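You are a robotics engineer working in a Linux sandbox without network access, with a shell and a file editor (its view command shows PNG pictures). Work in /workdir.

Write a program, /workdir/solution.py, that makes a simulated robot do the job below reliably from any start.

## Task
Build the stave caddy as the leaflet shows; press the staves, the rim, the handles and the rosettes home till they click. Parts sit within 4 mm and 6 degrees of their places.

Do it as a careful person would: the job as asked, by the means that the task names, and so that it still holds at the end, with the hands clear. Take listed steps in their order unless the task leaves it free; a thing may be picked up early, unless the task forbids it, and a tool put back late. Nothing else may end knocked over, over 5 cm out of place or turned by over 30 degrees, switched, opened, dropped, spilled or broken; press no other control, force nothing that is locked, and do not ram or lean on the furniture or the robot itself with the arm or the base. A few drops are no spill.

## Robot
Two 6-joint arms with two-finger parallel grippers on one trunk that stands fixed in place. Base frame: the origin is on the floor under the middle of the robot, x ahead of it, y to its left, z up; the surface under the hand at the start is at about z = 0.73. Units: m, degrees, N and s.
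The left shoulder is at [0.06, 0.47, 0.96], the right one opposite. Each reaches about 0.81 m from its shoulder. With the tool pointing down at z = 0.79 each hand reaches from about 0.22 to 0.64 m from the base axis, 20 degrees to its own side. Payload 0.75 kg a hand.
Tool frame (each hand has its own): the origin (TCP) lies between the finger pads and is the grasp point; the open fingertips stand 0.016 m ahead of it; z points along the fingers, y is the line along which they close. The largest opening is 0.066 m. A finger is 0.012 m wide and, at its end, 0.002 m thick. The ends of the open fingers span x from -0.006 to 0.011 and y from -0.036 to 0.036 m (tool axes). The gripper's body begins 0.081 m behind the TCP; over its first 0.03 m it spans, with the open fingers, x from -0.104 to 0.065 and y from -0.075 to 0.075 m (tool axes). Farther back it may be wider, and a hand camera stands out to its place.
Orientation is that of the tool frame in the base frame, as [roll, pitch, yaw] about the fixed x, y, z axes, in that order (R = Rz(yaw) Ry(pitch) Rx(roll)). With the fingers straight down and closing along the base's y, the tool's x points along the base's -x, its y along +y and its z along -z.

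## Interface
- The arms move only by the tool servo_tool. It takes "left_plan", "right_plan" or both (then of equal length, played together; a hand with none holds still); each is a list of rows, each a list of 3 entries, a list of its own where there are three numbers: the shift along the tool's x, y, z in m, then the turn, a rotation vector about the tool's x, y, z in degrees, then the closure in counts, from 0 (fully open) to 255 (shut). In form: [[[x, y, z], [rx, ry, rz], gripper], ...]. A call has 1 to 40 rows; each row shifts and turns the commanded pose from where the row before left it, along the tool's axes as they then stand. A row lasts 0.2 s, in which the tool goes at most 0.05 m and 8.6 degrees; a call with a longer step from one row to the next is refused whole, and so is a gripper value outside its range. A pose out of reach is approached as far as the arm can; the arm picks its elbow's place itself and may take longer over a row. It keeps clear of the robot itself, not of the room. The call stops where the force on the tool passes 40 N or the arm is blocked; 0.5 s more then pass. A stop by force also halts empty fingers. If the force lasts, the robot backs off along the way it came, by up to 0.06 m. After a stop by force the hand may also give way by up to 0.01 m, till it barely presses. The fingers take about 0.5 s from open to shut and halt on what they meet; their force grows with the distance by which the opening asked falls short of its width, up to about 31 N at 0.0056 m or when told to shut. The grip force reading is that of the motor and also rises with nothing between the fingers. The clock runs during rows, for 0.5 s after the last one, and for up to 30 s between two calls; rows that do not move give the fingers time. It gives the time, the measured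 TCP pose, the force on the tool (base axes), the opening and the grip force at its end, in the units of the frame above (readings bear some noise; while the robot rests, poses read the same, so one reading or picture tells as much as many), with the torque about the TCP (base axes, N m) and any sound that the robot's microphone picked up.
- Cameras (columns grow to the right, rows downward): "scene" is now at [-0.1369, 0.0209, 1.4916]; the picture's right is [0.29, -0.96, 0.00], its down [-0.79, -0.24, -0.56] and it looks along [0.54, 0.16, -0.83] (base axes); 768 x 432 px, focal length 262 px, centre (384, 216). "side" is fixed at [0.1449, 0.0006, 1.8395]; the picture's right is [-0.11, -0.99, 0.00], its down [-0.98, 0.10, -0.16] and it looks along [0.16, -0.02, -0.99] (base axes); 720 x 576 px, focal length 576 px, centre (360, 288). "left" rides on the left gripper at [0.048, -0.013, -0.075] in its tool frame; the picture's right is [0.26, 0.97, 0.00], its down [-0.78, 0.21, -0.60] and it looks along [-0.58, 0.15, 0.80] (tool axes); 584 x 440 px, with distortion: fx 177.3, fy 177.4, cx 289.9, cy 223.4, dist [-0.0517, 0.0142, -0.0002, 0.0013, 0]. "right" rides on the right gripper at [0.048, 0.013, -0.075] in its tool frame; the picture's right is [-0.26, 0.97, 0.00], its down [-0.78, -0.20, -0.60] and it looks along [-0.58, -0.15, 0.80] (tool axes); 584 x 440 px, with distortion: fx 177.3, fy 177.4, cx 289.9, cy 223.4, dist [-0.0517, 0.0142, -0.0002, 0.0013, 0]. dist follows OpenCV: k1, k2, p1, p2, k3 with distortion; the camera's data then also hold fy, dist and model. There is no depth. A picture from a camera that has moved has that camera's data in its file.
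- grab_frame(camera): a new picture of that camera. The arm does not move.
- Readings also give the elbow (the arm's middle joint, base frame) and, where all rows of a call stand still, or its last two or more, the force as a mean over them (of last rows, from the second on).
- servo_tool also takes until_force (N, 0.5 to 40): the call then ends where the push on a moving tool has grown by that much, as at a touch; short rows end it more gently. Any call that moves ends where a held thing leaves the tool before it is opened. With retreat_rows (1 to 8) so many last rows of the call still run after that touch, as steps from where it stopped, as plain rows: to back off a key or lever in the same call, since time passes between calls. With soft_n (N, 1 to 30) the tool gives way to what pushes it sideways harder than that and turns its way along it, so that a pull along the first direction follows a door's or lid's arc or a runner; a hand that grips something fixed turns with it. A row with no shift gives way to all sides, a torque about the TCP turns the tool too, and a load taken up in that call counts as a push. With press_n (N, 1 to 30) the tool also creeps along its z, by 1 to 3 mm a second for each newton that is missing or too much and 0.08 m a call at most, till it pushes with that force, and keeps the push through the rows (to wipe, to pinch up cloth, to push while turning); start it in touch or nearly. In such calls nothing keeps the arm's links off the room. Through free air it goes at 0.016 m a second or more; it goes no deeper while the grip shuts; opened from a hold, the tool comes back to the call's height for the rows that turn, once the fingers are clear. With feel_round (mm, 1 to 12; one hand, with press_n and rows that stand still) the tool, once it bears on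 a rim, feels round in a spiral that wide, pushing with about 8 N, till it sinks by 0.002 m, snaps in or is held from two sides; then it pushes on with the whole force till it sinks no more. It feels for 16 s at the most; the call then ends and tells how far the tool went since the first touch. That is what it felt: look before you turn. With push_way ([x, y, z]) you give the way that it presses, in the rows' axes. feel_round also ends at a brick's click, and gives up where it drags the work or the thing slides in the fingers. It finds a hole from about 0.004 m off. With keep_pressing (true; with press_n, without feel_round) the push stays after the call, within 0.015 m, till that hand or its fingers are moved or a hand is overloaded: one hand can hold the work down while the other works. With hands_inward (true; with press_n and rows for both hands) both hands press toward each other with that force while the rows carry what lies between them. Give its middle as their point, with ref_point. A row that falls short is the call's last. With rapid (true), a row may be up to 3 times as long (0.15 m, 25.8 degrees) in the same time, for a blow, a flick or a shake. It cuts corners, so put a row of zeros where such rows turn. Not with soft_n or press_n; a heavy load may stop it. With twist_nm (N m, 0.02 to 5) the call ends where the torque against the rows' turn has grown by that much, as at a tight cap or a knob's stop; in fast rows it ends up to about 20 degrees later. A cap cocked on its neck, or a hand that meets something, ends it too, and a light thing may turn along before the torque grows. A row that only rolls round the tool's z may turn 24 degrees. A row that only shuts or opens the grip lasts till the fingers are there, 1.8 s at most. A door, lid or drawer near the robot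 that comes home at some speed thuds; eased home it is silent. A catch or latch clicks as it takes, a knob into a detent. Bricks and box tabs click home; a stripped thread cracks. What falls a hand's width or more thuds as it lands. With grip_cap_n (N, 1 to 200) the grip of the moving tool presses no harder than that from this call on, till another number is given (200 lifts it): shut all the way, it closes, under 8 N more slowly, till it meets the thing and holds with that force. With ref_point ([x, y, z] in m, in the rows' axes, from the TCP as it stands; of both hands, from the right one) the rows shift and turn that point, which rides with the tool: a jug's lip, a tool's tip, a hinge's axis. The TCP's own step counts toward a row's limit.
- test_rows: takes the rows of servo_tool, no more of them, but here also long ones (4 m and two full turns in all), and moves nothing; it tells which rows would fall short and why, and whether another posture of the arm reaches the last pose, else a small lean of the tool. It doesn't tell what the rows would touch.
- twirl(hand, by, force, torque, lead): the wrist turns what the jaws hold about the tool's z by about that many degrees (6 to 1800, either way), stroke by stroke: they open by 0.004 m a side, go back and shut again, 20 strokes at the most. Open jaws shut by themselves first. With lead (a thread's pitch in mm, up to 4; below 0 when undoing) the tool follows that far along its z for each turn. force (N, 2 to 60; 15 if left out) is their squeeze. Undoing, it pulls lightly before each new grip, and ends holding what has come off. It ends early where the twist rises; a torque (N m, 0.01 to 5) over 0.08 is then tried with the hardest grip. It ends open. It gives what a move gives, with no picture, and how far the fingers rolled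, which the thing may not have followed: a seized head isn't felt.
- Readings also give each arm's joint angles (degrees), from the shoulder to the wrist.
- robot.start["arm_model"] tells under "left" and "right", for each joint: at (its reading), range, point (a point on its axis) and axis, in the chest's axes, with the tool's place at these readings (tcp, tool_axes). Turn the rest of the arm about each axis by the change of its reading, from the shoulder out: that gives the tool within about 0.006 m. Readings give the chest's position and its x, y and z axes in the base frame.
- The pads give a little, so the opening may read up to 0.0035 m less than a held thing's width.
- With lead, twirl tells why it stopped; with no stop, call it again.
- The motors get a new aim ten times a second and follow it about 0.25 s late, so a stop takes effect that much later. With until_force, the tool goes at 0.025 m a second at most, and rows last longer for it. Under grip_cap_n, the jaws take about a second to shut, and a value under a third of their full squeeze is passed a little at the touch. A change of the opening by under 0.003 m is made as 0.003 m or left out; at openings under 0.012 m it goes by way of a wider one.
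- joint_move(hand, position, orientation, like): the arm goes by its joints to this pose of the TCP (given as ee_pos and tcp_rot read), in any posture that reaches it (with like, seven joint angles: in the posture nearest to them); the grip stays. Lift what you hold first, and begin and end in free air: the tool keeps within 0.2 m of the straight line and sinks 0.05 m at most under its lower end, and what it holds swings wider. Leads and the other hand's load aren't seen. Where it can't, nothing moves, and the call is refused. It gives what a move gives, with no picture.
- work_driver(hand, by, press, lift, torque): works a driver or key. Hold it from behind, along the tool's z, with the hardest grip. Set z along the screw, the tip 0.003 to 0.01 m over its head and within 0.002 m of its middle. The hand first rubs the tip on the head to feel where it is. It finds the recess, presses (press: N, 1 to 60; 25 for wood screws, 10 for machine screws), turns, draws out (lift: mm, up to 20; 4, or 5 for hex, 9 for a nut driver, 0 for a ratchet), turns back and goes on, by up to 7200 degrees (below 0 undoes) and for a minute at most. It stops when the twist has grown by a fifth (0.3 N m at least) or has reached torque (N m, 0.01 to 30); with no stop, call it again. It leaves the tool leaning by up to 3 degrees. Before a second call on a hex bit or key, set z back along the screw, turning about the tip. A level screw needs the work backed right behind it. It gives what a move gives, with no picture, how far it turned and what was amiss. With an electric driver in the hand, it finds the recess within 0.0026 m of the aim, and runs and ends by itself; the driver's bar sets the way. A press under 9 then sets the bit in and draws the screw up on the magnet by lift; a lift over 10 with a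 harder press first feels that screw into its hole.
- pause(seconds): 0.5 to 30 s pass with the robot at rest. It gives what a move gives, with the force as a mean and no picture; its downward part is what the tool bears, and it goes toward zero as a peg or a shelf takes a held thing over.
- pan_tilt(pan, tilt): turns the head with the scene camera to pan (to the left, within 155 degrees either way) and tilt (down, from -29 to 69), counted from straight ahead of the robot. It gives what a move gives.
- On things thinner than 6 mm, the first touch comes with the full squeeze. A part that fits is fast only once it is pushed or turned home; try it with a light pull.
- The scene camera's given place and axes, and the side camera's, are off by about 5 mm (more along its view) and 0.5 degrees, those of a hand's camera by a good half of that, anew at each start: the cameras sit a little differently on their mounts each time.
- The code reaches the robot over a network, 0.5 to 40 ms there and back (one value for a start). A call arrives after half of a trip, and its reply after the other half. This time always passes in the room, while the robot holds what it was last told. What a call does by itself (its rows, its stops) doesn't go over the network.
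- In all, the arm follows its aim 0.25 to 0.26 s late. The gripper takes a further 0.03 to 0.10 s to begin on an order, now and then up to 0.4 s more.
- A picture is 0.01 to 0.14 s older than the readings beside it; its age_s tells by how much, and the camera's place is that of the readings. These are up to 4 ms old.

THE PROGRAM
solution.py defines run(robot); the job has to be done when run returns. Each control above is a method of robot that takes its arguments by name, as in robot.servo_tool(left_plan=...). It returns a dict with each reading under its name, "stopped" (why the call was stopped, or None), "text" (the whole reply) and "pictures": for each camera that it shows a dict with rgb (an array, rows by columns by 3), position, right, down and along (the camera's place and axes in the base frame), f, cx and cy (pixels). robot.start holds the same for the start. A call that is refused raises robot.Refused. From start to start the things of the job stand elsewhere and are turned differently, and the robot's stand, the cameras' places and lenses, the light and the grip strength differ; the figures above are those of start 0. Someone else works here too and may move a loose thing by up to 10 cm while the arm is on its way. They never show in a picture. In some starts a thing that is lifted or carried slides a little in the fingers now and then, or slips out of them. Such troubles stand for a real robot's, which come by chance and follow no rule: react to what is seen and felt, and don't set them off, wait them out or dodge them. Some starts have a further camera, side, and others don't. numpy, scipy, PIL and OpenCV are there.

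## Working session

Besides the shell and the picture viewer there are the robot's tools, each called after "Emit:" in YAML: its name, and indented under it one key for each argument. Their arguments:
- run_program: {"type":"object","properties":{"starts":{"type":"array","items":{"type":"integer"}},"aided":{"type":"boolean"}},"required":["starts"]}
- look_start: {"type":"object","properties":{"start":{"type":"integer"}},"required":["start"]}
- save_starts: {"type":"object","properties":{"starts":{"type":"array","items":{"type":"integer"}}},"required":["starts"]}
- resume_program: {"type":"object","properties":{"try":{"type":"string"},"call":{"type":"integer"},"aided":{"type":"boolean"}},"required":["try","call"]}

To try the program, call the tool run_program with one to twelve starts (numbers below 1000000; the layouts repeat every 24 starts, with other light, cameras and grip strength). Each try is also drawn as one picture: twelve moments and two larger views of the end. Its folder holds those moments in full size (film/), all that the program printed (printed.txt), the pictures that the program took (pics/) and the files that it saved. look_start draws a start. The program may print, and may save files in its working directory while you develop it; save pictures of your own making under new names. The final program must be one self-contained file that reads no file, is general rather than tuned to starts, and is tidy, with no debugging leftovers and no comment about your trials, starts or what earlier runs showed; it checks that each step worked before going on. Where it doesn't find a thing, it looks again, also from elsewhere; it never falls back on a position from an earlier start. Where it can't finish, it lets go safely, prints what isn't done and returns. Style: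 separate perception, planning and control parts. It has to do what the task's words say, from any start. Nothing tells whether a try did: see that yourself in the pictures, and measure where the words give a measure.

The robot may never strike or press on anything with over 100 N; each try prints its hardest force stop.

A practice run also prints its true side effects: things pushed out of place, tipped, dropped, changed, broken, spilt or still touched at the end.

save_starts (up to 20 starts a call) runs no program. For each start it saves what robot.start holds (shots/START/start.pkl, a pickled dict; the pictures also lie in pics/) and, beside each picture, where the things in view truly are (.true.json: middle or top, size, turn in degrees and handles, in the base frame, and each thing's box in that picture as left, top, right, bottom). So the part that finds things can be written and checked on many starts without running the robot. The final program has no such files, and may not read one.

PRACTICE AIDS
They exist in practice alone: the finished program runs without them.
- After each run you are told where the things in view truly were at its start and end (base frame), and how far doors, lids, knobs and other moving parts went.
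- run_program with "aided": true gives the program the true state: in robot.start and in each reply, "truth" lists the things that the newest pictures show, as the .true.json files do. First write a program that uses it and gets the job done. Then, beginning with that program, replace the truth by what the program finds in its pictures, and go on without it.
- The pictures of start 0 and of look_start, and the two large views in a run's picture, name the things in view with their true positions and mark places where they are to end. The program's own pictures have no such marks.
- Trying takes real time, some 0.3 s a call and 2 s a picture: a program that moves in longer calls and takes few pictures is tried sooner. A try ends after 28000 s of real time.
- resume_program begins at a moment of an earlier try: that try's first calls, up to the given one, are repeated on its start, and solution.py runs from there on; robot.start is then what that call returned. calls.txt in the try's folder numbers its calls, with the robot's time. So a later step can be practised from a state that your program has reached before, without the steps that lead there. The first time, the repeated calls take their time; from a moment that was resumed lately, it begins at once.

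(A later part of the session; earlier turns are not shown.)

Emit:
run_program:
  starts: [66,67,68,69,70,71,73,75,76,78,82,83]
  aided: true

```text
start 66: the program ran to its end; ended at 1464 s after 810 calls; force stops 0; side effects: none; picture: runs/071_start66/film.png
truly, at the start (base frame, m): drilled caddy base middle [0.528, 0.03, 0.739], turned 169.0 degrees; lining pad middle [0.392, -0.351, 0.745], turned 95.0 degrees; plaited band middle [0.561, 0.236, 0.747], turned -111.0 degrees; plaited band middle [0.403, 0.482, 0.747], turned -2.0 degrees; plaited band middle [0.574, 0.458, 0.747], turned -91.0 degrees; plaited band middle [0.411, 0.3, 0.747], turned -91.0 degrees; wooden stave middle [0.58, -0.126, 0.786], turned -90.0 degrees; wooden stave middle [0.581, -0.176, 0.786], turned -90.0 degrees; wooden stave middle [0.581, -0.226, 0.786], turned -90.0 degrees; wooden stave middle [0.582, -0.276, 0.786], turned -90.0 degrees; wooden stave middle [0.582, -0.326, 0.786], turned -90.0 degrees; wooden stave middle [0.625, -0.126, 0.786], turned -90.0 degrees; wooden stave middle [0.626, -0.176, 0.786], turned -90.0 degrees; wooden stave middle [0.626, -0.226, 0.786], turned -90.0 degrees; wooden stave middle [0.627, -0.276, 0.786], turned -90.0 degrees; wooden stave middle [0.627, -0.326, 0.786], turned -90.0 degrees
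truly, at the end (base frame, m): drilled caddy base middle [0.352, 0.01, 0.739], turned 169.0 degrees; lining pad middle [0.353, 0.011, 0.755], turned -12.0 degrees; plaited band middle [0.352, 0.011, 0.757], turned 169.0 degrees; plaited band middle [0.35, 0.01, 0.775], turned -11.0 degrees; plaited band middle [0.35, 0.01, 0.793], turned 169.0 degrees; plaited band middle [0.352, 0.01, 0.811], turned -11.0 degrees; wooden stave middle [0.394, 0.041, 0.784], turned -105.0 degrees; wooden stave middle [0.408, 0.018, 0.784], turned -33.0 degrees; wooden stave middle [0.359, 0.048, 0.784], turned -43.0 degrees; wooden stave middle [0.324, 0.054, 0.784], turned -41.0 degrees; wooden stave middle [0.402, -0.017, 0.784], turned -53.0 degrees; wooden stave middle [0.302, 0.038, 0.784], turned -55.0 degrees; wooden stave middle [0.38, -0.034, 0.784], turned -66.0 degrees; wooden stave middle [0.296, 0.003, 0.784], turned -47.0 degrees; wooden stave middle [0.345, -0.027, 0.784], turned -49.0 degrees; wooden stave middle [0.309, -0.02, 0.784], turned -27.0 degrees
The caddy is built.

start 67: the program ran to its end; ended at 1379 s after 769 calls; force stops 0; side effects: none; picture: runs/071_start67/film.png
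truly, at the start (base frame, m): drilled caddy base middle [0.51, 0.013, 0.739], turned 179.0 degrees; lining pad middle [0.395, -0.343, 0.745], turned 82.0 degrees; plaited band middle [0.572, 0.197, 0.747], turned -60.0 degrees; plaited band middle [0.43, 0.415, 0.747], turned 178.0 degrees; plaited band middle [0.659, 0.369, 0.747], turned 156.0 degrees; plaited band middle [0.391, 0.238, 0.747], turned -178.0 degrees; wooden stave middle [0.573, -0.167, 0.786], turned -92.0 degrees; wooden stave middle [0.572, -0.217, 0.786], turned -92.0 degrees; wooden stave middle [0.57, -0.267, 0.786], turned -92.0 degrees; wooden stave middle [0.569, -0.317, 0.786], turned -92.0 degrees; wooden stave middle [0.567, -0.367, 0.786], turned -92.0 degrees; wooden stave middle [0.618, -0.168, 0.786], turned -92.0 degrees; wooden stave middle [0.617, -0.218, 0.786], turned -92.0 degrees; wooden stave middle [0.615, -0.268, 0.786], turned -92.0 degrees; wooden stave middle [0.614, -0.318, 0.786], turned -92.0 degrees; wooden stave middle [0.612, -0.368, 0.786], turned -92.0 degrees
truly, at the end (base frame, m): drilled caddy base middle [0.357, -0.016, 0.739], turned 168.0 degrees; lining pad middle [0.357, -0.016, 0.755], turned -13.0 degrees; plaited band middle [0.358, -0.016, 0.757], turned 168.0 degrees; plaited band middle [0.356, -0.017, 0.775], turned 168.0 degrees; plaited band middle [0.357, -0.016, 0.793], turned -13.0 degrees; plaited band middle [0.356, -0.016, 0.811], turned 168.0 degrees; wooden stave middle [0.4, 0.014, 0.784], turned -68.0 degrees; wooden stave middle [0.414, -0.009, 0.784], turned -35.0 degrees; wooden stave middle [0.365, 0.021, 0.784], turned -47.0 degrees; wooden stave middle [0.33, 0.029, 0.784], turned -40.0 degrees; wooden stave middle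 [0.406, -0.045, 0.784], turned -55.0 degrees; wooden stave middle [0.308, 0.013, 0.784], turned -55.0 degrees; wooden stave middle [0.384, -0.061, 0.784], turned -61.0 degrees; wooden stave middle [0.3, -0.023, 0.784], turned -45.0 degrees; wooden stave middle [0.349, -0.053, 0.784], turned -53.0 degrees; wooden stave middle [0.314, -0.046, 0.784], turned -29.0 degrees
The caddy is built.

start 68: the program ran to its end; ended at 1400 s after 786 calls; force stops 0; side effects: none; picture: runs/071_start68/film.png
truly, at the start (base frame, m): drilled caddy base middle [0.425, -0.079, 0.739], turned 14.0 degrees; lining pad middle [0.33, -0.513, 0.745], turned 177.0 degrees; plaited band middle [0.529, 0.128, 0.747], turned -91.0 degrees; plaited band middle [0.362, 0.285, 0.747], turned 157.0 degrees; plaited band middle [0.558, 0.271, 0.747], turned 173.0 degrees; plaited band middle [0.369, 0.13, 0.747], turned -91.0 degrees; wooden stave middle [0.514, -0.26, 0.786], turned -87.0 degrees; wooden stave middle [0.517, -0.31, 0.786], turned -87.0 degrees; wooden stave middle [0.52, -0.36, 0.786], turned -87.0 degrees; wooden stave middle [0.523, -0.41, 0.786], turned -87.0 degrees; wooden stave middle [0.525, -0.46, 0.786], turned -87.0 degrees; wooden stave middle [0.559, -0.258, 0.786], turned -87.0 degrees; wooden stave middle [0.562, -0.308, 0.786], turned -87.0 degrees; wooden stave middle [0.565, -0.358, 0.786], turned -87.0 degrees; wooden stave middle [0.568, -0.408, 0.786], turned -87.0 degrees; wooden stave middle [0.57, -0.458, 0.786], turned -87.0 degrees
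truly, at the end (base frame, m): drilled caddy base middle [0.302, -0.026, 0.739], turned -10.0 degrees; lining pad middle [0.301, -0.026, 0.755], turned 170.0 degrees; plaited band middle [0.302, -0.027, 0.757], turned 170.0 degrees; plaited band middle [0.302, -0.027, 0.775], turned 170.0 degrees; plaited band middle [0.302, -0.027, 0.793], turned 170.0 degrees; plaited band middle [0.303, -0.027, 0.811], turned -10.0 degrees; wooden stave middle [0.344, 0.005, 0.784], turned -46.0 degrees; wooden stave middle [0.359, -0.017, 0.784], turned -23.0 degrees; wooden stave middle [0.309, 0.012, 0.784], turned -45.0 degrees; wooden stave middle [0.273, 0.018, 0.784], turned -40.0 degrees; wooden stave middle [0.352, -0.053, 0.784], turned -11.0 degrees; wooden stave middle [0.252, 0.001, 0.784], turned -38.0 degrees; wooden stave middle [0.331, -0.069, 0.784], turned -51.0 degrees; wooden stave middle [0.246, -0.035, 0.784], turned -37.0 degrees; wooden stave middle [0.296, -0.063, 0.784], turned -40.0 degrees; wooden stave middle [0.26, -0.057, 0.784], turned -3.0 degrees
The caddy is built.

start 69: the program ran to its end; ended at 1242 s after 713 calls; force stops 0; side effects: none; picture: runs/071_start69/film.png
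truly, at the start (base frame, m): drilled caddy base middle [0.544, -0.046, 0.739], turned -64.0 degrees; lining pad middle [0.399, -0.43, 0.745], turned 2.0 degrees; plaited band middle [0.569, 0.152, 0.747], turned 76.0 degrees; plaited band middle [0.404, 0.354, 0.747], turned -89.0 degrees; plaited band middle [0.592, 0.325, 0.747], turned -154.0 degrees; plaited band middle [0.389, 0.193, 0.747], turned -12.0 degrees; wooden stave middle [0.585, -0.236, 0.786], turned -93.0 degrees; wooden stave middle [0.583, -0.286, 0.786], turned -93.0 degrees; wooden stave middle [0.58, -0.336, 0.786], turned -93.0 degrees; wooden stave middle [0.578, -0.386, 0.786], turned -93.0 degrees; wooden stave middle [0.575, -0.436, 0.786], turned -93.0 degrees; wooden stave middle [0.63, -0.238, 0.786], turned -93.0 degrees; wooden stave middle [0.628, -0.288, 0.786], turned -93.0 degrees; wooden stave middle [0.625, -0.338, 0.786], turned -93.0 degrees; wooden stave middle [0.623, -0.388, 0.786], turned -93.0 degrees; wooden stave middle [0.62, -0.438, 0.786], turned -93.0 degrees
truly, at the end (base frame, m): drilled caddy base middle [0.354, -0.077, 0.739], turned -37.0 degrees; lining pad middle [0.354, -0.072, 0.755], turned -38.0 degrees; plaited band middle [0.353, -0.076, 0.757], turned -37.0 degrees; plaited band middle [0.353, -0.076, 0.775], turned -37.0 degrees; plaited band middle [0.353, -0.076, 0.793], turned 143.0 degrees; plaited band middle [0.353, -0.076, 0.811], turned -37.0 degrees; wooden stave middle [0.406, -0.068, 0.784], turned -79.0 degrees; wooden stave middle [0.377, -0.047, 0.784], turned -72.0 degrees; wooden stave middle [0.408, -0.095, 0.784], turned -50.0 degrees; wooden stave middle [0.348, -0.025, 0.784], turned -63.0 degrees; wooden stave middle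 [0.322, -0.03, 0.784], turned -54.0 degrees; wooden stave middle [0.386, -0.124, 0.784], turned -80.0 degrees; wooden stave middle [0.36, -0.129, 0.784], turned -74.0 degrees; wooden stave middle [0.3, -0.059, 0.784], turned -68.0 degrees; wooden stave middle [0.331, -0.107, 0.784], turned -78.0 degrees; wooden stave middle [0.303, -0.085, 0.784], turned -48.0 degrees
The caddy is built.

start 70: the program ran to its end; ended at 1357 s after 774 calls; force stops 0; side effects: none; picture: runs/071_start70/film.png
truly, at the start (base frame, m): drilled caddy base middle [0.416, -0.033, 0.739], turned 59.0 degrees; lining pad middle [0.351, -0.434, 0.745], turned -87.0 degrees; plaited band middle [0.505, 0.141, 0.747], turned -85.0 degrees; plaited band middle [0.352, 0.34, 0.747], turned -88.0 degrees; plaited band middle [0.512, 0.345, 0.747], turned -88.0 degrees; plaited band middle [0.342, 0.145, 0.747], turned 20.0 degrees; wooden stave middle [0.525, -0.225, 0.786], turned -90.0 degrees; wooden stave middle [0.525, -0.275, 0.786], turned -90.0 degrees; wooden stave middle [0.525, -0.325, 0.786], turned -90.0 degrees; wooden stave middle [0.525, -0.375, 0.786], turned -90.0 degrees; wooden stave middle [0.525, -0.425, 0.786], turned -90.0 degrees; wooden stave middle [0.57, -0.225, 0.786], turned -90.0 degrees; wooden stave middle [0.57, -0.275, 0.786], turned -90.0 degrees; wooden stave middle [0.57, -0.325, 0.786], turned -90.0 degrees; wooden stave middle [0.57, -0.375, 0.786], turned -90.0 degrees; wooden stave middle [0.57, -0.425, 0.786], turned -90.0 degrees
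truly, at the end (base frame, m): drilled caddy base middle [0.302, -0.046, 0.739], turned 1.0 degrees; lining pad middle [0.301, -0.048, 0.755], turned -178.0 degrees; plaited band middle [0.302, -0.047, 0.757], turned -179.0 degrees; plaited band middle [0.302, -0.047, 0.775], turned 0.0 degrees; plaited band middle [0.302, -0.047, 0.793], turned 0.0 degrees; plaited band middle [0.301, -0.028, 0.811], turned 1.0 degrees; wooden stave middle [0.337, -0.008, 0.784], turned -52.0 degrees; wooden stave middle [0.356, -0.027, 0.784], turned -9.0 degrees; wooden stave middle [0.301, -0.008, 0.784], turned -42.0 degrees; wooden stave middle [0.265, -0.009, 0.784], turned -37.0 degrees; wooden stave middle [0.356, -0.063, 0.784], turned -48.0 degrees; wooden stave middle [0.248, -0.029, 0.784], turned -36.0 degrees; wooden stave middle [0.339, -0.084, 0.784], turned -50.0 degrees; wooden stave middle [0.303, -0.084, 0.784], turned -42.0 degrees; wooden stave middle [0.248, -0.065, 0.784], turned -38.0 degrees; wooden stave middle [0.267, -0.085, 0.784], turned -40.0 degrees
Stopped, as the left arm was stopped: stopped in row 3 (left hand): the held thing left the tool; the commanded pose is now the measured one. Not done: the bands, the rim, the handles, the rosettes.

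start 71: the program ran to its end; ended at 1296 s after 746 calls; force stops 0; side effects: none; picture: runs/071_start71/film.png
truly, at the start (base frame, m): drilled caddy base middle [0.563, -0.002, 0.739], turned 15.0 degrees; lining pad middle [0.449, -0.475, 0.745], turned 132.0 degrees; plaited band middle [0.594, 0.187, 0.747], turned -3.0 degrees; plaited band middle [0.41, 0.345, 0.747], turned -90.0 degrees; plaited band middle [0.641, 0.336, 0.747], turned -2.0 degrees; plaited band middle [0.41, 0.185, 0.747], turned -90.0 degrees; wooden stave middle [0.555, -0.235, 0.786], turned -82.0 degrees; wooden stave middle [0.562, -0.284, 0.786], turned -82.0 degrees; wooden stave middle [0.568, -0.334, 0.786], turned -82.0 degrees; wooden stave middle [0.575, -0.383, 0.786], turned -82.0 degrees; wooden stave middle [0.582, -0.433, 0.786], turned -82.0 degrees; wooden stave middle [0.6, -0.229, 0.786], turned -82.0 degrees; wooden stave middle [0.606, -0.278, 0.786], turned -82.0 degrees; wooden stave middle [0.613, -0.328, 0.786], turned -82.0 degrees; wooden stave middle [0.62, -0.377, 0.786], turned -82.0 degrees; wooden stave middle [0.626, -0.427, 0.786], turned -82.0 degrees
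truly, at the end (base frame, m): drilled caddy base middle [0.341, -0.076, 0.739], turned -3.0 degrees; lining pad middle [0.341, -0.075, 0.755], turned 176.0 degrees; plaited band middle [0.341, -0.075, 0.757], turned -3.0 degrees; plaited band middle [0.341, -0.076, 0.775], turned -3.0 degrees; plaited band middle [0.34, -0.075, 0.793], turned -3.0 degrees; plaited band middle [0.342, -0.076, 0.811], turned -3.0 degrees; wooden stave middle [0.38, -0.04, 0.784], turned -76.0 degrees; wooden stave middle [0.396, -0.061, 0.784], turned -20.0 degrees; wooden stave middle [0.344, -0.038, 0.784], turned -44.0 degrees; wooden stave middle [0.394, -0.097, 0.784], turned -58.0 degrees; wooden stave middle [0.308, -0.036, 0.784], turned -24.0 degrees; wooden stave middle [0.375, -0.116, 0.784], turned -55.0 degrees; wooden stave middle [0.288, -0.054, 0.784], turned -36.0 degrees; wooden stave middle [0.339, -0.114, 0.784], turned -51.0 degrees; wooden stave middle [0.286, -0.09, 0.784], turned -32.0 degrees; wooden stave middle [0.303, -0.111, 0.784], turned 18.0 degrees
The caddy is built.

start 73: the program ran to its end; ended at 1906 s after 1065 calls; force stops 0; side effects: none; picture: runs/071_start73/film.png
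truly, at the start (base frame, m): drilled caddy base middle [0.292, 0.07, 0.739], turned -88.0 degrees; lining pad middle [0.211, -0.334, 0.745], turned -157.0 degrees; plaited band middle [0.438, 0.236, 0.747], turned 107.0 degrees; plaited band middle [0.24, 0.413, 0.747], turned 176.0 degrees; plaited band middle [0.42, 0.445, 0.747], turned -90.0 degrees; plaited band middle [0.28, 0.247, 0.747], turned -117.0 degrees; wooden stave middle [0.425, -0.125, 0.786], turned -90.0 degrees; wooden stave middle [0.425, -0.175, 0.786], turned -90.0 degrees; wooden stave middle [0.425, -0.225, 0.786], turned -90.0 degrees; wooden stave middle [0.425, -0.275, 0.786], turned -90.0 degrees; wooden stave middle [0.425, -0.325, 0.786], turned -90.0 degrees; wooden stave middle [0.47, -0.125, 0.786], turned -90.0 degrees; wooden stave middle [0.47, -0.175, 0.786], turned -90.0 degrees; wooden stave middle [0.47, -0.225, 0.786], turned -90.0 degrees; wooden stave middle [0.47, -0.275, 0.786], turned -90.0 degrees; wooden stave middle [0.47, -0.325, 0.786], turned -90.0 degrees
truly, at the end (base frame, m): drilled caddy base middle [0.274, 0.07, 0.739], turned 58.0 degrees; lining pad middle [0.277, 0.072, 0.755], turned -123.0 degrees; plaited band middle [0.273, 0.069, 0.757], turned -122.0 degrees; plaited band middle [0.257, 0.079, 0.775], turned -121.0 degrees; plaited band middle [0.272, 0.07, 0.793], turned 58.0 degrees; plaited band middle [0.272, 0.07, 0.811], turned 58.0 degrees; wooden stave middle [0.26, 0.121, 0.784], turned -2.0 degrees; wooden stave middle [0.287, 0.126, 0.784], turned 7.0 degrees; wooden stave middle [0.241, 0.09, 0.784], turned -4.0 degrees; wooden stave middle [0.222, 0.06, 0.784], turned 16.0 degrees; wooden stave middle [0.317, 0.107, 0.784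], turned 17.0 degrees; wooden stave middle [0.23, 0.034, 0.784], turned -1.0 degrees; wooden stave middle [0.325, 0.081, 0.784], turned -12.0 degrees; wooden stave middle [0.261, 0.015, 0.784], turned -6.0 degrees; wooden stave middle [0.306, 0.05, 0.784], turned 25.0 degrees; wooden stave middle [0.287, 0.02, 0.784], turned 43.0 degrees
The caddy is built.

start 75: the program ran to its end; ended at 1929 s after 1016 calls; force stops 0; side effects: none; picture: runs/071_start75/film.png
truly, at the start (base frame, m): drilled caddy base middle [0.406, 0.079, 0.739], turned 166.0 degrees; lining pad middle [0.273, -0.351, 0.745], turned -129.0 degrees; plaited band middle [0.449, 0.247, 0.747], turned -78.0 degrees; plaited band middle [0.291, 0.429, 0.747], turned -84.0 degrees; plaited band middle [0.524, 0.453, 0.747], turned -90.0 degrees; plaited band middle [0.307, 0.27, 0.747], turned -84.0 degrees; wooden stave middle [0.482, -0.12, 0.786], turned -91.0 degrees; wooden stave middle [0.48, -0.17, 0.786], turned -91.0 degrees; wooden stave middle [0.479, -0.22, 0.786], turned -91.0 degrees; wooden stave middle [0.478, -0.27, 0.786], turned -91.0 degrees; wooden stave middle [0.477, -0.32, 0.786], turned -91.0 degrees; wooden stave middle [0.527, -0.121, 0.786], turned -91.0 degrees; wooden stave middle [0.525, -0.171, 0.786], turned -91.0 degrees; wooden stave middle [0.524, -0.221, 0.786], turned -91.0 degrees; wooden stave middle [0.523, -0.271, 0.786], turned -91.0 degrees; wooden stave middle [0.522, -0.321, 0.786], turned -91.0 degrees
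truly, at the end (base frame, m): drilled caddy base middle [0.306, 0.018, 0.739], turned 166.0 degrees; lining pad middle [0.305, 0.017, 0.755], turned 166.0 degrees; plaited band middle [0.449, 0.247, 0.747], turned -78.0 degrees; plaited band middle [0.291, 0.429, 0.747], turned -84.0 degrees; plaited band middle [0.524, 0.453, 0.747], turned -90.0 degrees; plaited band middle [0.307, 0.27, 0.747], turned -84.0 degrees; wooden stave middle [0.35, 0.046, 0.784], turned -77.0 degrees; wooden stave middle [0.315, 0.054, 0.784], turned -70.0 degrees; wooden stave middle [0.363, 0.024, 0.785], turned -56.0 degrees; wooden stave middle [0.461, -0.272, 0.786], turned -94.0 degrees; wooden stave middle [0.457, -0.322, 0.786], turned -94.0 degrees; wooden stave middle [0.517, -0.125, 0.786], turned -94.0 degrees; wooden stave middle [0.514, -0.175, 0.786], turned -94.0 degrees; wooden stave middle [0.51, -0.225, 0.786], turned -94.0 degrees; wooden stave middle [0.512, -0.27, 0.786], turned -87.0 degrees; wooden stave middle [0.502, -0.325, 0.786], turned -94.0 degrees
Stopped, as it does not come to sit right. Not done: the staves, the bands, the rim, the handles, the rosettes.

start 76: the program ran to its end; ended at 575 s after 327 calls; force stops 0; side effects: none; picture: runs/071_start76/film.png
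truly, at the start (base frame, m): drilled caddy base middle [0.461, 0.054, 0.739], turned -151.0 degrees; lining pad middle [0.392, -0.372, 0.745], turned 45.0 degrees; plaited band middle [0.577, 0.27, 0.747], turned 144.0 degrees; plaited band middle [0.413, 0.43, 0.747], turned 171.0 degrees; plaited band middle [0.57, 0.445, 0.747], turned -90.0 degrees; plaited band middle [0.376, 0.266, 0.747], turned 41.0 degrees; wooden stave middle [0.558, -0.146, 0.786], turned -90.0 degrees; wooden stave middle [0.559, -0.196, 0.786], turned -90.0 degrees; wooden stave middle [0.559, -0.246, 0.786], turned -90.0 degrees; wooden stave middle [0.559, -0.296, 0.786], turned -90.0 degrees; wooden stave middle [0.559, -0.346, 0.786], turned -90.0 degrees; wooden stave middle [0.603, -0.146, 0.786], turned -90.0 degrees; wooden stave middle [0.604, -0.196, 0.786], turned -90.0 degrees; wooden stave middle [0.604, -0.246, 0.786], turned -90.0 degrees; wooden stave middle [0.604, -0.296, 0.786], turned -90.0 degrees; wooden stave middle [0.604, -0.346, 0.786], turned -90.0 degrees
truly, at the end (base frame, m): drilled caddy base middle [0.456, 0.044, 0.739], turned 168.0 degrees; lining pad middle [0.399, -0.375, 0.745], turned 47.0 degrees; plaited band middle [0.577, 0.27, 0.747], turned 144.0 degrees; plaited band middle [0.413, 0.43, 0.747], turned 171.0 degrees; plaited band middle [0.57, 0.445, 0.747], turned -90.0 degrees; plaited band middle [0.376, 0.266, 0.747], turned 41.0 degrees; wooden stave middle [0.559, -0.145, 0.786], turned -90.0 degrees; wooden stave middle [0.559, -0.195, 0.786], turned -90.0 degrees; wooden stave middle [0.559, -0.245, 0.786], turned -90.0 degrees; wooden stave middle [0.56, -0.295, 0.786], turned -90.0 degrees; wooden stave middle [0.56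, -0.345, 0.786], turned -90.0 degrees; wooden stave middle [0.604, -0.145, 0.786], turned -90.0 degrees; wooden stave middle [0.604, -0.195, 0.786], turned -90.0 degrees; wooden stave middle [0.604, -0.245, 0.786], turned -90.0 degrees; wooden stave middle [0.605, -0.295, 0.786], turned -90.0 degrees; wooden stave middle [0.605, -0.345, 0.786], turned -90.0 degrees
Stopped, as it does not come to sit right. Not done: the pad, the staves, the bands, the rim, the handles, the rosettes.

start 78: the program ran to its end; ended at 1245 s after 694 calls; force stops 0; side effects: none; picture: runs/071_start78/film.png
truly, at the start (base frame, m): drilled caddy base middle [0.468, 0.02, 0.739], turned -149.0 degrees; lining pad middle [0.33, -0.36, 0.745], turned -90.0 degrees; plaited band middle [0.539, 0.218, 0.747], turned -88.0 degrees; plaited band middle [0.33, 0.407, 0.747], turned 7.0 degrees; plaited band middle [0.536, 0.387, 0.747], turned -94.0 degrees; plaited band middle [0.366, 0.228, 0.747], turned -176.0 degrees; wooden stave middle [0.525, -0.175, 0.786], turned -90.0 degrees; wooden stave middle [0.525, -0.225, 0.786], turned -90.0 degrees; wooden stave middle [0.525, -0.275, 0.786], turned -90.0 degrees; wooden stave middle [0.525, -0.325, 0.786], turned -90.0 degrees; wooden stave middle [0.525, -0.375, 0.786], turned -90.0 degrees; wooden stave middle [0.57, -0.175, 0.786], turned -90.0 degrees; wooden stave middle [0.57, -0.225, 0.786], turned -90.0 degrees; wooden stave middle [0.57, -0.275, 0.786], turned -90.0 degrees; wooden stave middle [0.57, -0.325, 0.786], turned -90.0 degrees; wooden stave middle [0.57, -0.375, 0.786], turned -90.0 degrees
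truly, at the end (base frame, m): drilled caddy base middle [0.304, -0.021, 0.739], turned 165.0 degrees; lining pad middle [0.305, -0.02, 0.755], turned 165.0 degrees; plaited band middle [0.303, -0.021, 0.757], turned -15.0 degrees; plaited band middle [0.304, -0.021, 0.775], turned -15.0 degrees; plaited band middle [0.303, -0.021, 0.793], turned -15.0 degrees; plaited band middle [0.303, -0.021, 0.811], turned 165.0 degrees; wooden stave middle [0.348, 0.007, 0.784], turned -72.0 degrees; wooden stave middle [0.314, 0.016, 0.784], turned -54.0 degrees; wooden stave middle [0.361, -0.017, 0.784], turned -34.0 degrees; wooden stave middle [0.279, 0.025, 0.784], turned -46.0 degrees; wooden stave middle [0.256, 0.011, 0.784], turned -51.0 degrees; wooden stave middle [0.351, -0.052, 0.784], turned -67.0 degrees; wooden stave middle [0.329, -0.067, 0.784], turned -59.0 degrees; wooden stave middle [0.247, -0.024, 0.784], turned -40.0 degrees; wooden stave middle [0.294, -0.057, 0.784], turned -34.0 degrees; wooden stave middle [0.259, -0.048, 0.784], turned -30.0 degrees
The caddy is built.

start 82: the program ran to its end; ended at 1559 s after 891 calls; force stops 0; side effects: none; picture: runs/071_start82/film.png
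truly, at the start (base frame, m): drilled caddy base middle [0.48, 0.038, 0.739], turned 35.0 degrees; lining pad middle [0.324, -0.313, 0.745], turned -87.0 degrees; plaited band middle [0.524, 0.275, 0.747], turned -88.0 degrees; plaited band middle [0.358, 0.428, 0.747], turned -88.0 degrees; plaited band middle [0.518, 0.435, 0.747], turned -88.0 degrees; plaited band middle [0.364, 0.268, 0.747], turned -88.0 degrees; wooden stave middle [0.508, -0.117, 0.786], turned -87.0 degrees; wooden stave middle [0.511, -0.167, 0.786], turned -87.0 degrees; wooden stave middle [0.514, -0.217, 0.786], turned -87.0 degrees; wooden stave middle [0.516, -0.267, 0.786], turned -87.0 degrees; wooden stave middle [0.519, -0.317, 0.786], turned -87.0 degrees; wooden stave middle [0.553, -0.115, 0.786], turned -87.0 degrees; wooden stave middle [0.556, -0.165, 0.786], turned -87.0 degrees; wooden stave middle [0.559, -0.215, 0.786], turned -87.0 degrees; wooden stave middle [0.561, -0.265, 0.786], turned -87.0 degrees; wooden stave middle [0.564, -0.315, 0.786], turned -87.0 degrees
truly, at the end (base frame, m): drilled caddy base middle [0.309, 0.004, 0.739], turned -6.0 degrees; lining pad middle [0.31, 0.002, 0.755], turned 174.0 degrees; plaited band middle [0.309, 0.004, 0.757], turned -6.0 degrees; plaited band middle [0.31, 0.003, 0.775], turned -6.0 degrees; plaited band middle [0.308, 0.004, 0.793], turned -6.0 degrees; plaited band middle [0.309, 0.003, 0.811], turned -6.0 degrees; wooden stave middle [0.349, 0.038, 0.784], turned -75.0 degrees; wooden stave middle [0.365, 0.017, 0.784], turned -38.0 degrees; wooden stave middle [0.313, 0.042, 0.784], turned -27.0 degrees; wooden stave middle [0.277, 0.045, 0.784], turned -38.0 degrees; wooden stave middle [0.361, -0.019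, 0.784], turned -51.0 degrees; wooden stave middle [0.257, 0.027, 0.784], turned -68.0 degrees; wooden stave middle [0.341, -0.037, 0.784], turned -50.0 degrees; wooden stave middle [0.254, -0.008, 0.784], turned -46.0 degrees; wooden stave middle [0.306, -0.034, 0.784], turned -55.0 degrees; wooden stave middle [0.27, -0.03, 0.784], turned -24.0 degrees
The caddy is built.

start 83: the program ran to its end; ended at 1926 s after 961 calls; force stops 2, the hardest at 65 N; side effects: none; picture: runs/071_start83/film.png
truly, at the start (base frame, m): drilled caddy base middle [0.36, -0.018, 0.739], turned -160.0 degrees; lining pad middle [0.211, -0.399, 0.745], turned -164.0 degrees; plaited band middle [0.422, 0.179, 0.747], turned -4.0 degrees; plaited band middle [0.227, 0.376, 0.747], turned -169.0 degrees; plaited band middle [0.498, 0.382, 0.747], turned 5.0 degrees; plaited band middle [0.273, 0.213, 0.747], turned -76.0 degrees; wooden stave middle [0.425, -0.196, 0.786], turned -91.0 degrees; wooden stave middle [0.424, -0.246, 0.786], turned -91.0 degrees; wooden stave middle [0.423, -0.296, 0.786], turned -91.0 degrees; wooden stave middle [0.423, -0.346, 0.786], turned -91.0 degrees; wooden stave middle [0.422, -0.396, 0.786], turned -91.0 degrees; wooden stave middle [0.47, -0.197, 0.786], turned -91.0 degrees; wooden stave middle [0.469, -0.247, 0.786], turned -91.0 degrees; wooden stave middle [0.468, -0.297, 0.786], turned -91.0 degrees; wooden stave middle [0.468, -0.347, 0.786], turned -91.0 degrees; wooden stave middle [0.467, -0.397, 0.786], turned -91.0 degrees
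truly, at the end (base frame, m): drilled caddy base middle [0.336, -0.009, 0.739], turned 177.0 degrees; lining pad middle [0.333, -0.009, 0.755], turned -3.0 degrees; plaited band middle [0.422, 0.179, 0.747], turned -4.0 degrees; plaited band middle [0.227, 0.376, 0.747], turned -169.0 degrees; plaited band middle [0.498, 0.382, 0.747], turned 5.0 degrees; plaited band middle [0.273, 0.213, 0.747], turned -76.0 degrees; wooden stave middle [0.374, 0.027, 0.785], turned -79.0 degrees; wooden stave middle [0.434, -0.241, 0.786], turned -90.0 degrees; wooden stave middle [0.435, -0.291, 0.786], turned -92.0 degrees; wooden stave middle [0.429, -0.344, 0.786], turned -97.0 degrees; wooden stave middle [0.429, -0.394, 0.786], turned -95.0 degrees; wooden stave middle [0.478, -0.191, 0.786], turned -89.0 degrees; wooden stave middle [0.479, -0.241, 0.786], turned -89.0 degrees; wooden stave middle [0.479, -0.291, 0.786], turned -89.0 degrees; wooden stave middle [0.479, -0.341, 0.786], turned -90.0 degrees; wooden stave middle [0.474, -0.394, 0.786], turned -95.0 degrees
Stopped, as it does not come to sit right. Not done: the staves, the bands, the rim, the handles, the rosettes.
```

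```bash
cd /workdir/runs; grep -v checkpoint 071_start76/log.txt | head -50 | cut -c1-170; echo; grep -n -E "TROUBLE|>>" 071_start75/log.txt | cut -c1-170 | head -30;  echo; grep -n -E "TROUBLE|>>" 071_start83/log.txt | cut -c1-200 | head -30
```

```text
[49] rack [ 0.58 -0.24] [0.22 0.39 0.11 0.2  0.2  0.4  0.38 0.19 0.01 0.22]
[49] spot [0.45 0.06] [0.54 0.06]
[51] caddy [0.21 1.17 0.  ] -0.047 [1.] [1. 1. 1. 1. 1. 1. 1. 1. 1. 1.]
[51] base [0.46 0.06] -150.679
[51] haul right 0.056 0.447 139.0
[59] depth 10.141
[69] caddy [-63.22   4.92   0.  ] 40.766 [0.16 1.  ] [1. 1. 1. 0. 0. 1. 1. 0. 1. 1.]
[69] base [0.47 0.07] -148.248
[69] haul right 0.056 0.401 139.0
[77] depth 5.949
[88] caddy [-1.46 11.28  0.  ] 16.57 [0.3 1. ] [1.   1.   1.   1.   1.   0.15 0.15 1.   1.   1.  ]
[88] base [0.53 0.07] -171.628
[88] haul right 0.057 0.444 139.0
[96] depth 5.217
[104] RESYNC right [-0.18  0.1   0.33  0.04 -0.02 -0.18  0.16  0.55  0.31 -0.02  0.01 -0.32]
[108] caddy [ 1.12  1.49 -0.  ] 0.449 [1.] [1. 1. 1. 1. 1. 1. 1. 1. 1. 1.]
[108] base [0.46 0.05] 168.397
[110] caddy [ 0.43 -4.13 -0.01] -0.052 [1.] [1.   1.   0.91 1.   1.   1.   1.   1.   1.   1.  ]
[114] pad grip [ 396.69 -370.28  731.59] -0.401 0.0 [ 0.   0.  19.6]
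[114] slide [0. 0. 0.] 0.0 -20 0.044 -164.403 0.027
[126] TROUBLE the pad had no room for the hand
[131] caddy [-0.18  3.67 -0.  ] -0.021 [1.] [1. 1. 1. 1. 1. 1. 1. 1. 1. 1.]
[131] pad on base [1.76 0.25 0.  ] 1.29 [0.11]
[135] pad grip [ 396.16 -372.56  732.65] -0.401 0.0 [ 0.   0.  19.6]
[135] slide [0. 0. 0.] 0.0 -20 0.044 -164.337 0.029
[147] TROUBLE the pad had no room for the hand
[152] caddy [ 0.83 -1.34 -0.  ] 0.073 [1.] [1. 1. 1. 1. 1. 1. 1. 1. 1. 1.]
[152] pad on base [1.15 1.08 0.  ] -1.342 [0.14]
[156] pad grip [ 396.56 -371.98  733.03] -0.401 0.0 [ 0.   0.  19.6]
[156] slide [0. 0. 0.] 0.0 -20 0.044 -164.166 0.028
[168] TROUBLE the pad had no room for the hand
[173] caddy [-0.28 -2.07 -0.01] -0.077 [1.] [1. 1. 1. 1. 1. 1. 1. 1. 1. 1.]
[173] pad on base [ 3.14 -3.02  0.  ] 2.699 [0.14]
[177] pad grip [ 400.   -371.47  732.97] -0.401 0.0 [ 0.   0.  19.6]
[177] slide [0. 0. 0.] 0.0 -20 0.044 -164.192 0.025
[189] TROUBLE the pad had no room for the hand
[194] caddy [-0.45  3.87  0.  ] 0.08 [1.] [1. 1. 1. 1. 1. 1. 1. 1. 1. 1.]
[194] pad on base [1.06 0.59 0.  ] -1.261 [0.17]
[198] pad grip [ 400.   -372.81  732.76] -0.401 0.0 [ 0.   0.  19.6]
[198] slide [0. 0. 0.] 0.0 -20 0.044 -164.32 0.025
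[210] TROUBLE the pad had no room for the hand
[215] caddy [ 0.41 -1.86 -0.  ] -0.068 [1.] [1. 1. 1. 1. 1. 1. 1. 1. 1. 1.]
[215] pad on base [ 2.19 -1.16  0.  ] -0.241 [0.11]
[219] pad grip [ 399.39 -372.88  732.48] -0.401 0.0 [ 0.   0.  19.6]
[219] slide [0. 0. 0.] 0.0 -20 0.044 -164.158 0.026
[231] TROUBLE the pad had no room for the hand
[236] caddy [-0.03 -1.95 -0.01] 0.08 [1.] [1. 1. 1. 1. 1. 1. 1. 1. 1. 1.]
[236] pad on base [ 3.36 -0.37  0.  ] 0.998 [0.13]
[240] pad grip [ 400.84 -371.92  732.99] -0.401 0.0 [ 0.   0.  19.6]
[240] slide [0. 0. 0.] 0.0 -20 0.044 -164.298 0.024

33:[143]    >> heard: snap
47:[167]    >> heard: snap
77:[283] TROUBLE the stave is not in the fingers
92:[391] TROUBLE the stave is not in the fingers
106:[492] TROUBLE the stave is not in the fingers
122:[596] TROUBLE the stave is no longer where it was
129:[675] TROUBLE the stave that has left the rack is not to be seen
135:[686] TROUBLE the stave rack is no longer where it was
154:[798] TROUBLE the stave is no longer where it was
171:[908] TROUBLE the stave is no longer where it was
186:[1004] TROUBLE the stave is no longer where it was

54:[275] TROUBLE the stave is not in the fingers
71:[379] TROUBLE the stave is not in the fingers
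86:[479]    >> stopped in row 1 (right hand): the force on the tool passed its limit at 65 N (the readings are from after the stop); the commanded pose is now the measured one
88:[482] TROUBLE the right arm was stopped: stopped in row 1 (right hand): the force on the tool passed its limit at 65 N (the readings are from after the stop); the commanded pose is now the measured
96:[567] TROUBLE the stave that has left the rack is not to be seen
111:[662] TROUBLE the stave lies out of the hands' reach
125:[754] TROUBLE the stave is no longer where it was
131:[831] TROUBLE the stave that has left the rack is not to be seen
138:[844] TROUBLE it is not in the fingers
153:[944]    >> stopped in row 1 (right hand): the force on the tool passed its limit at 40 N (the readings are from after the stop); the commanded pose is now the measured one
155:[947] TROUBLE the right arm was stopped: stopped in row 1 (right hand): the force on the tool passed its limit at 40 N (the readings are from after the stop); the commanded pose is now the measure
```

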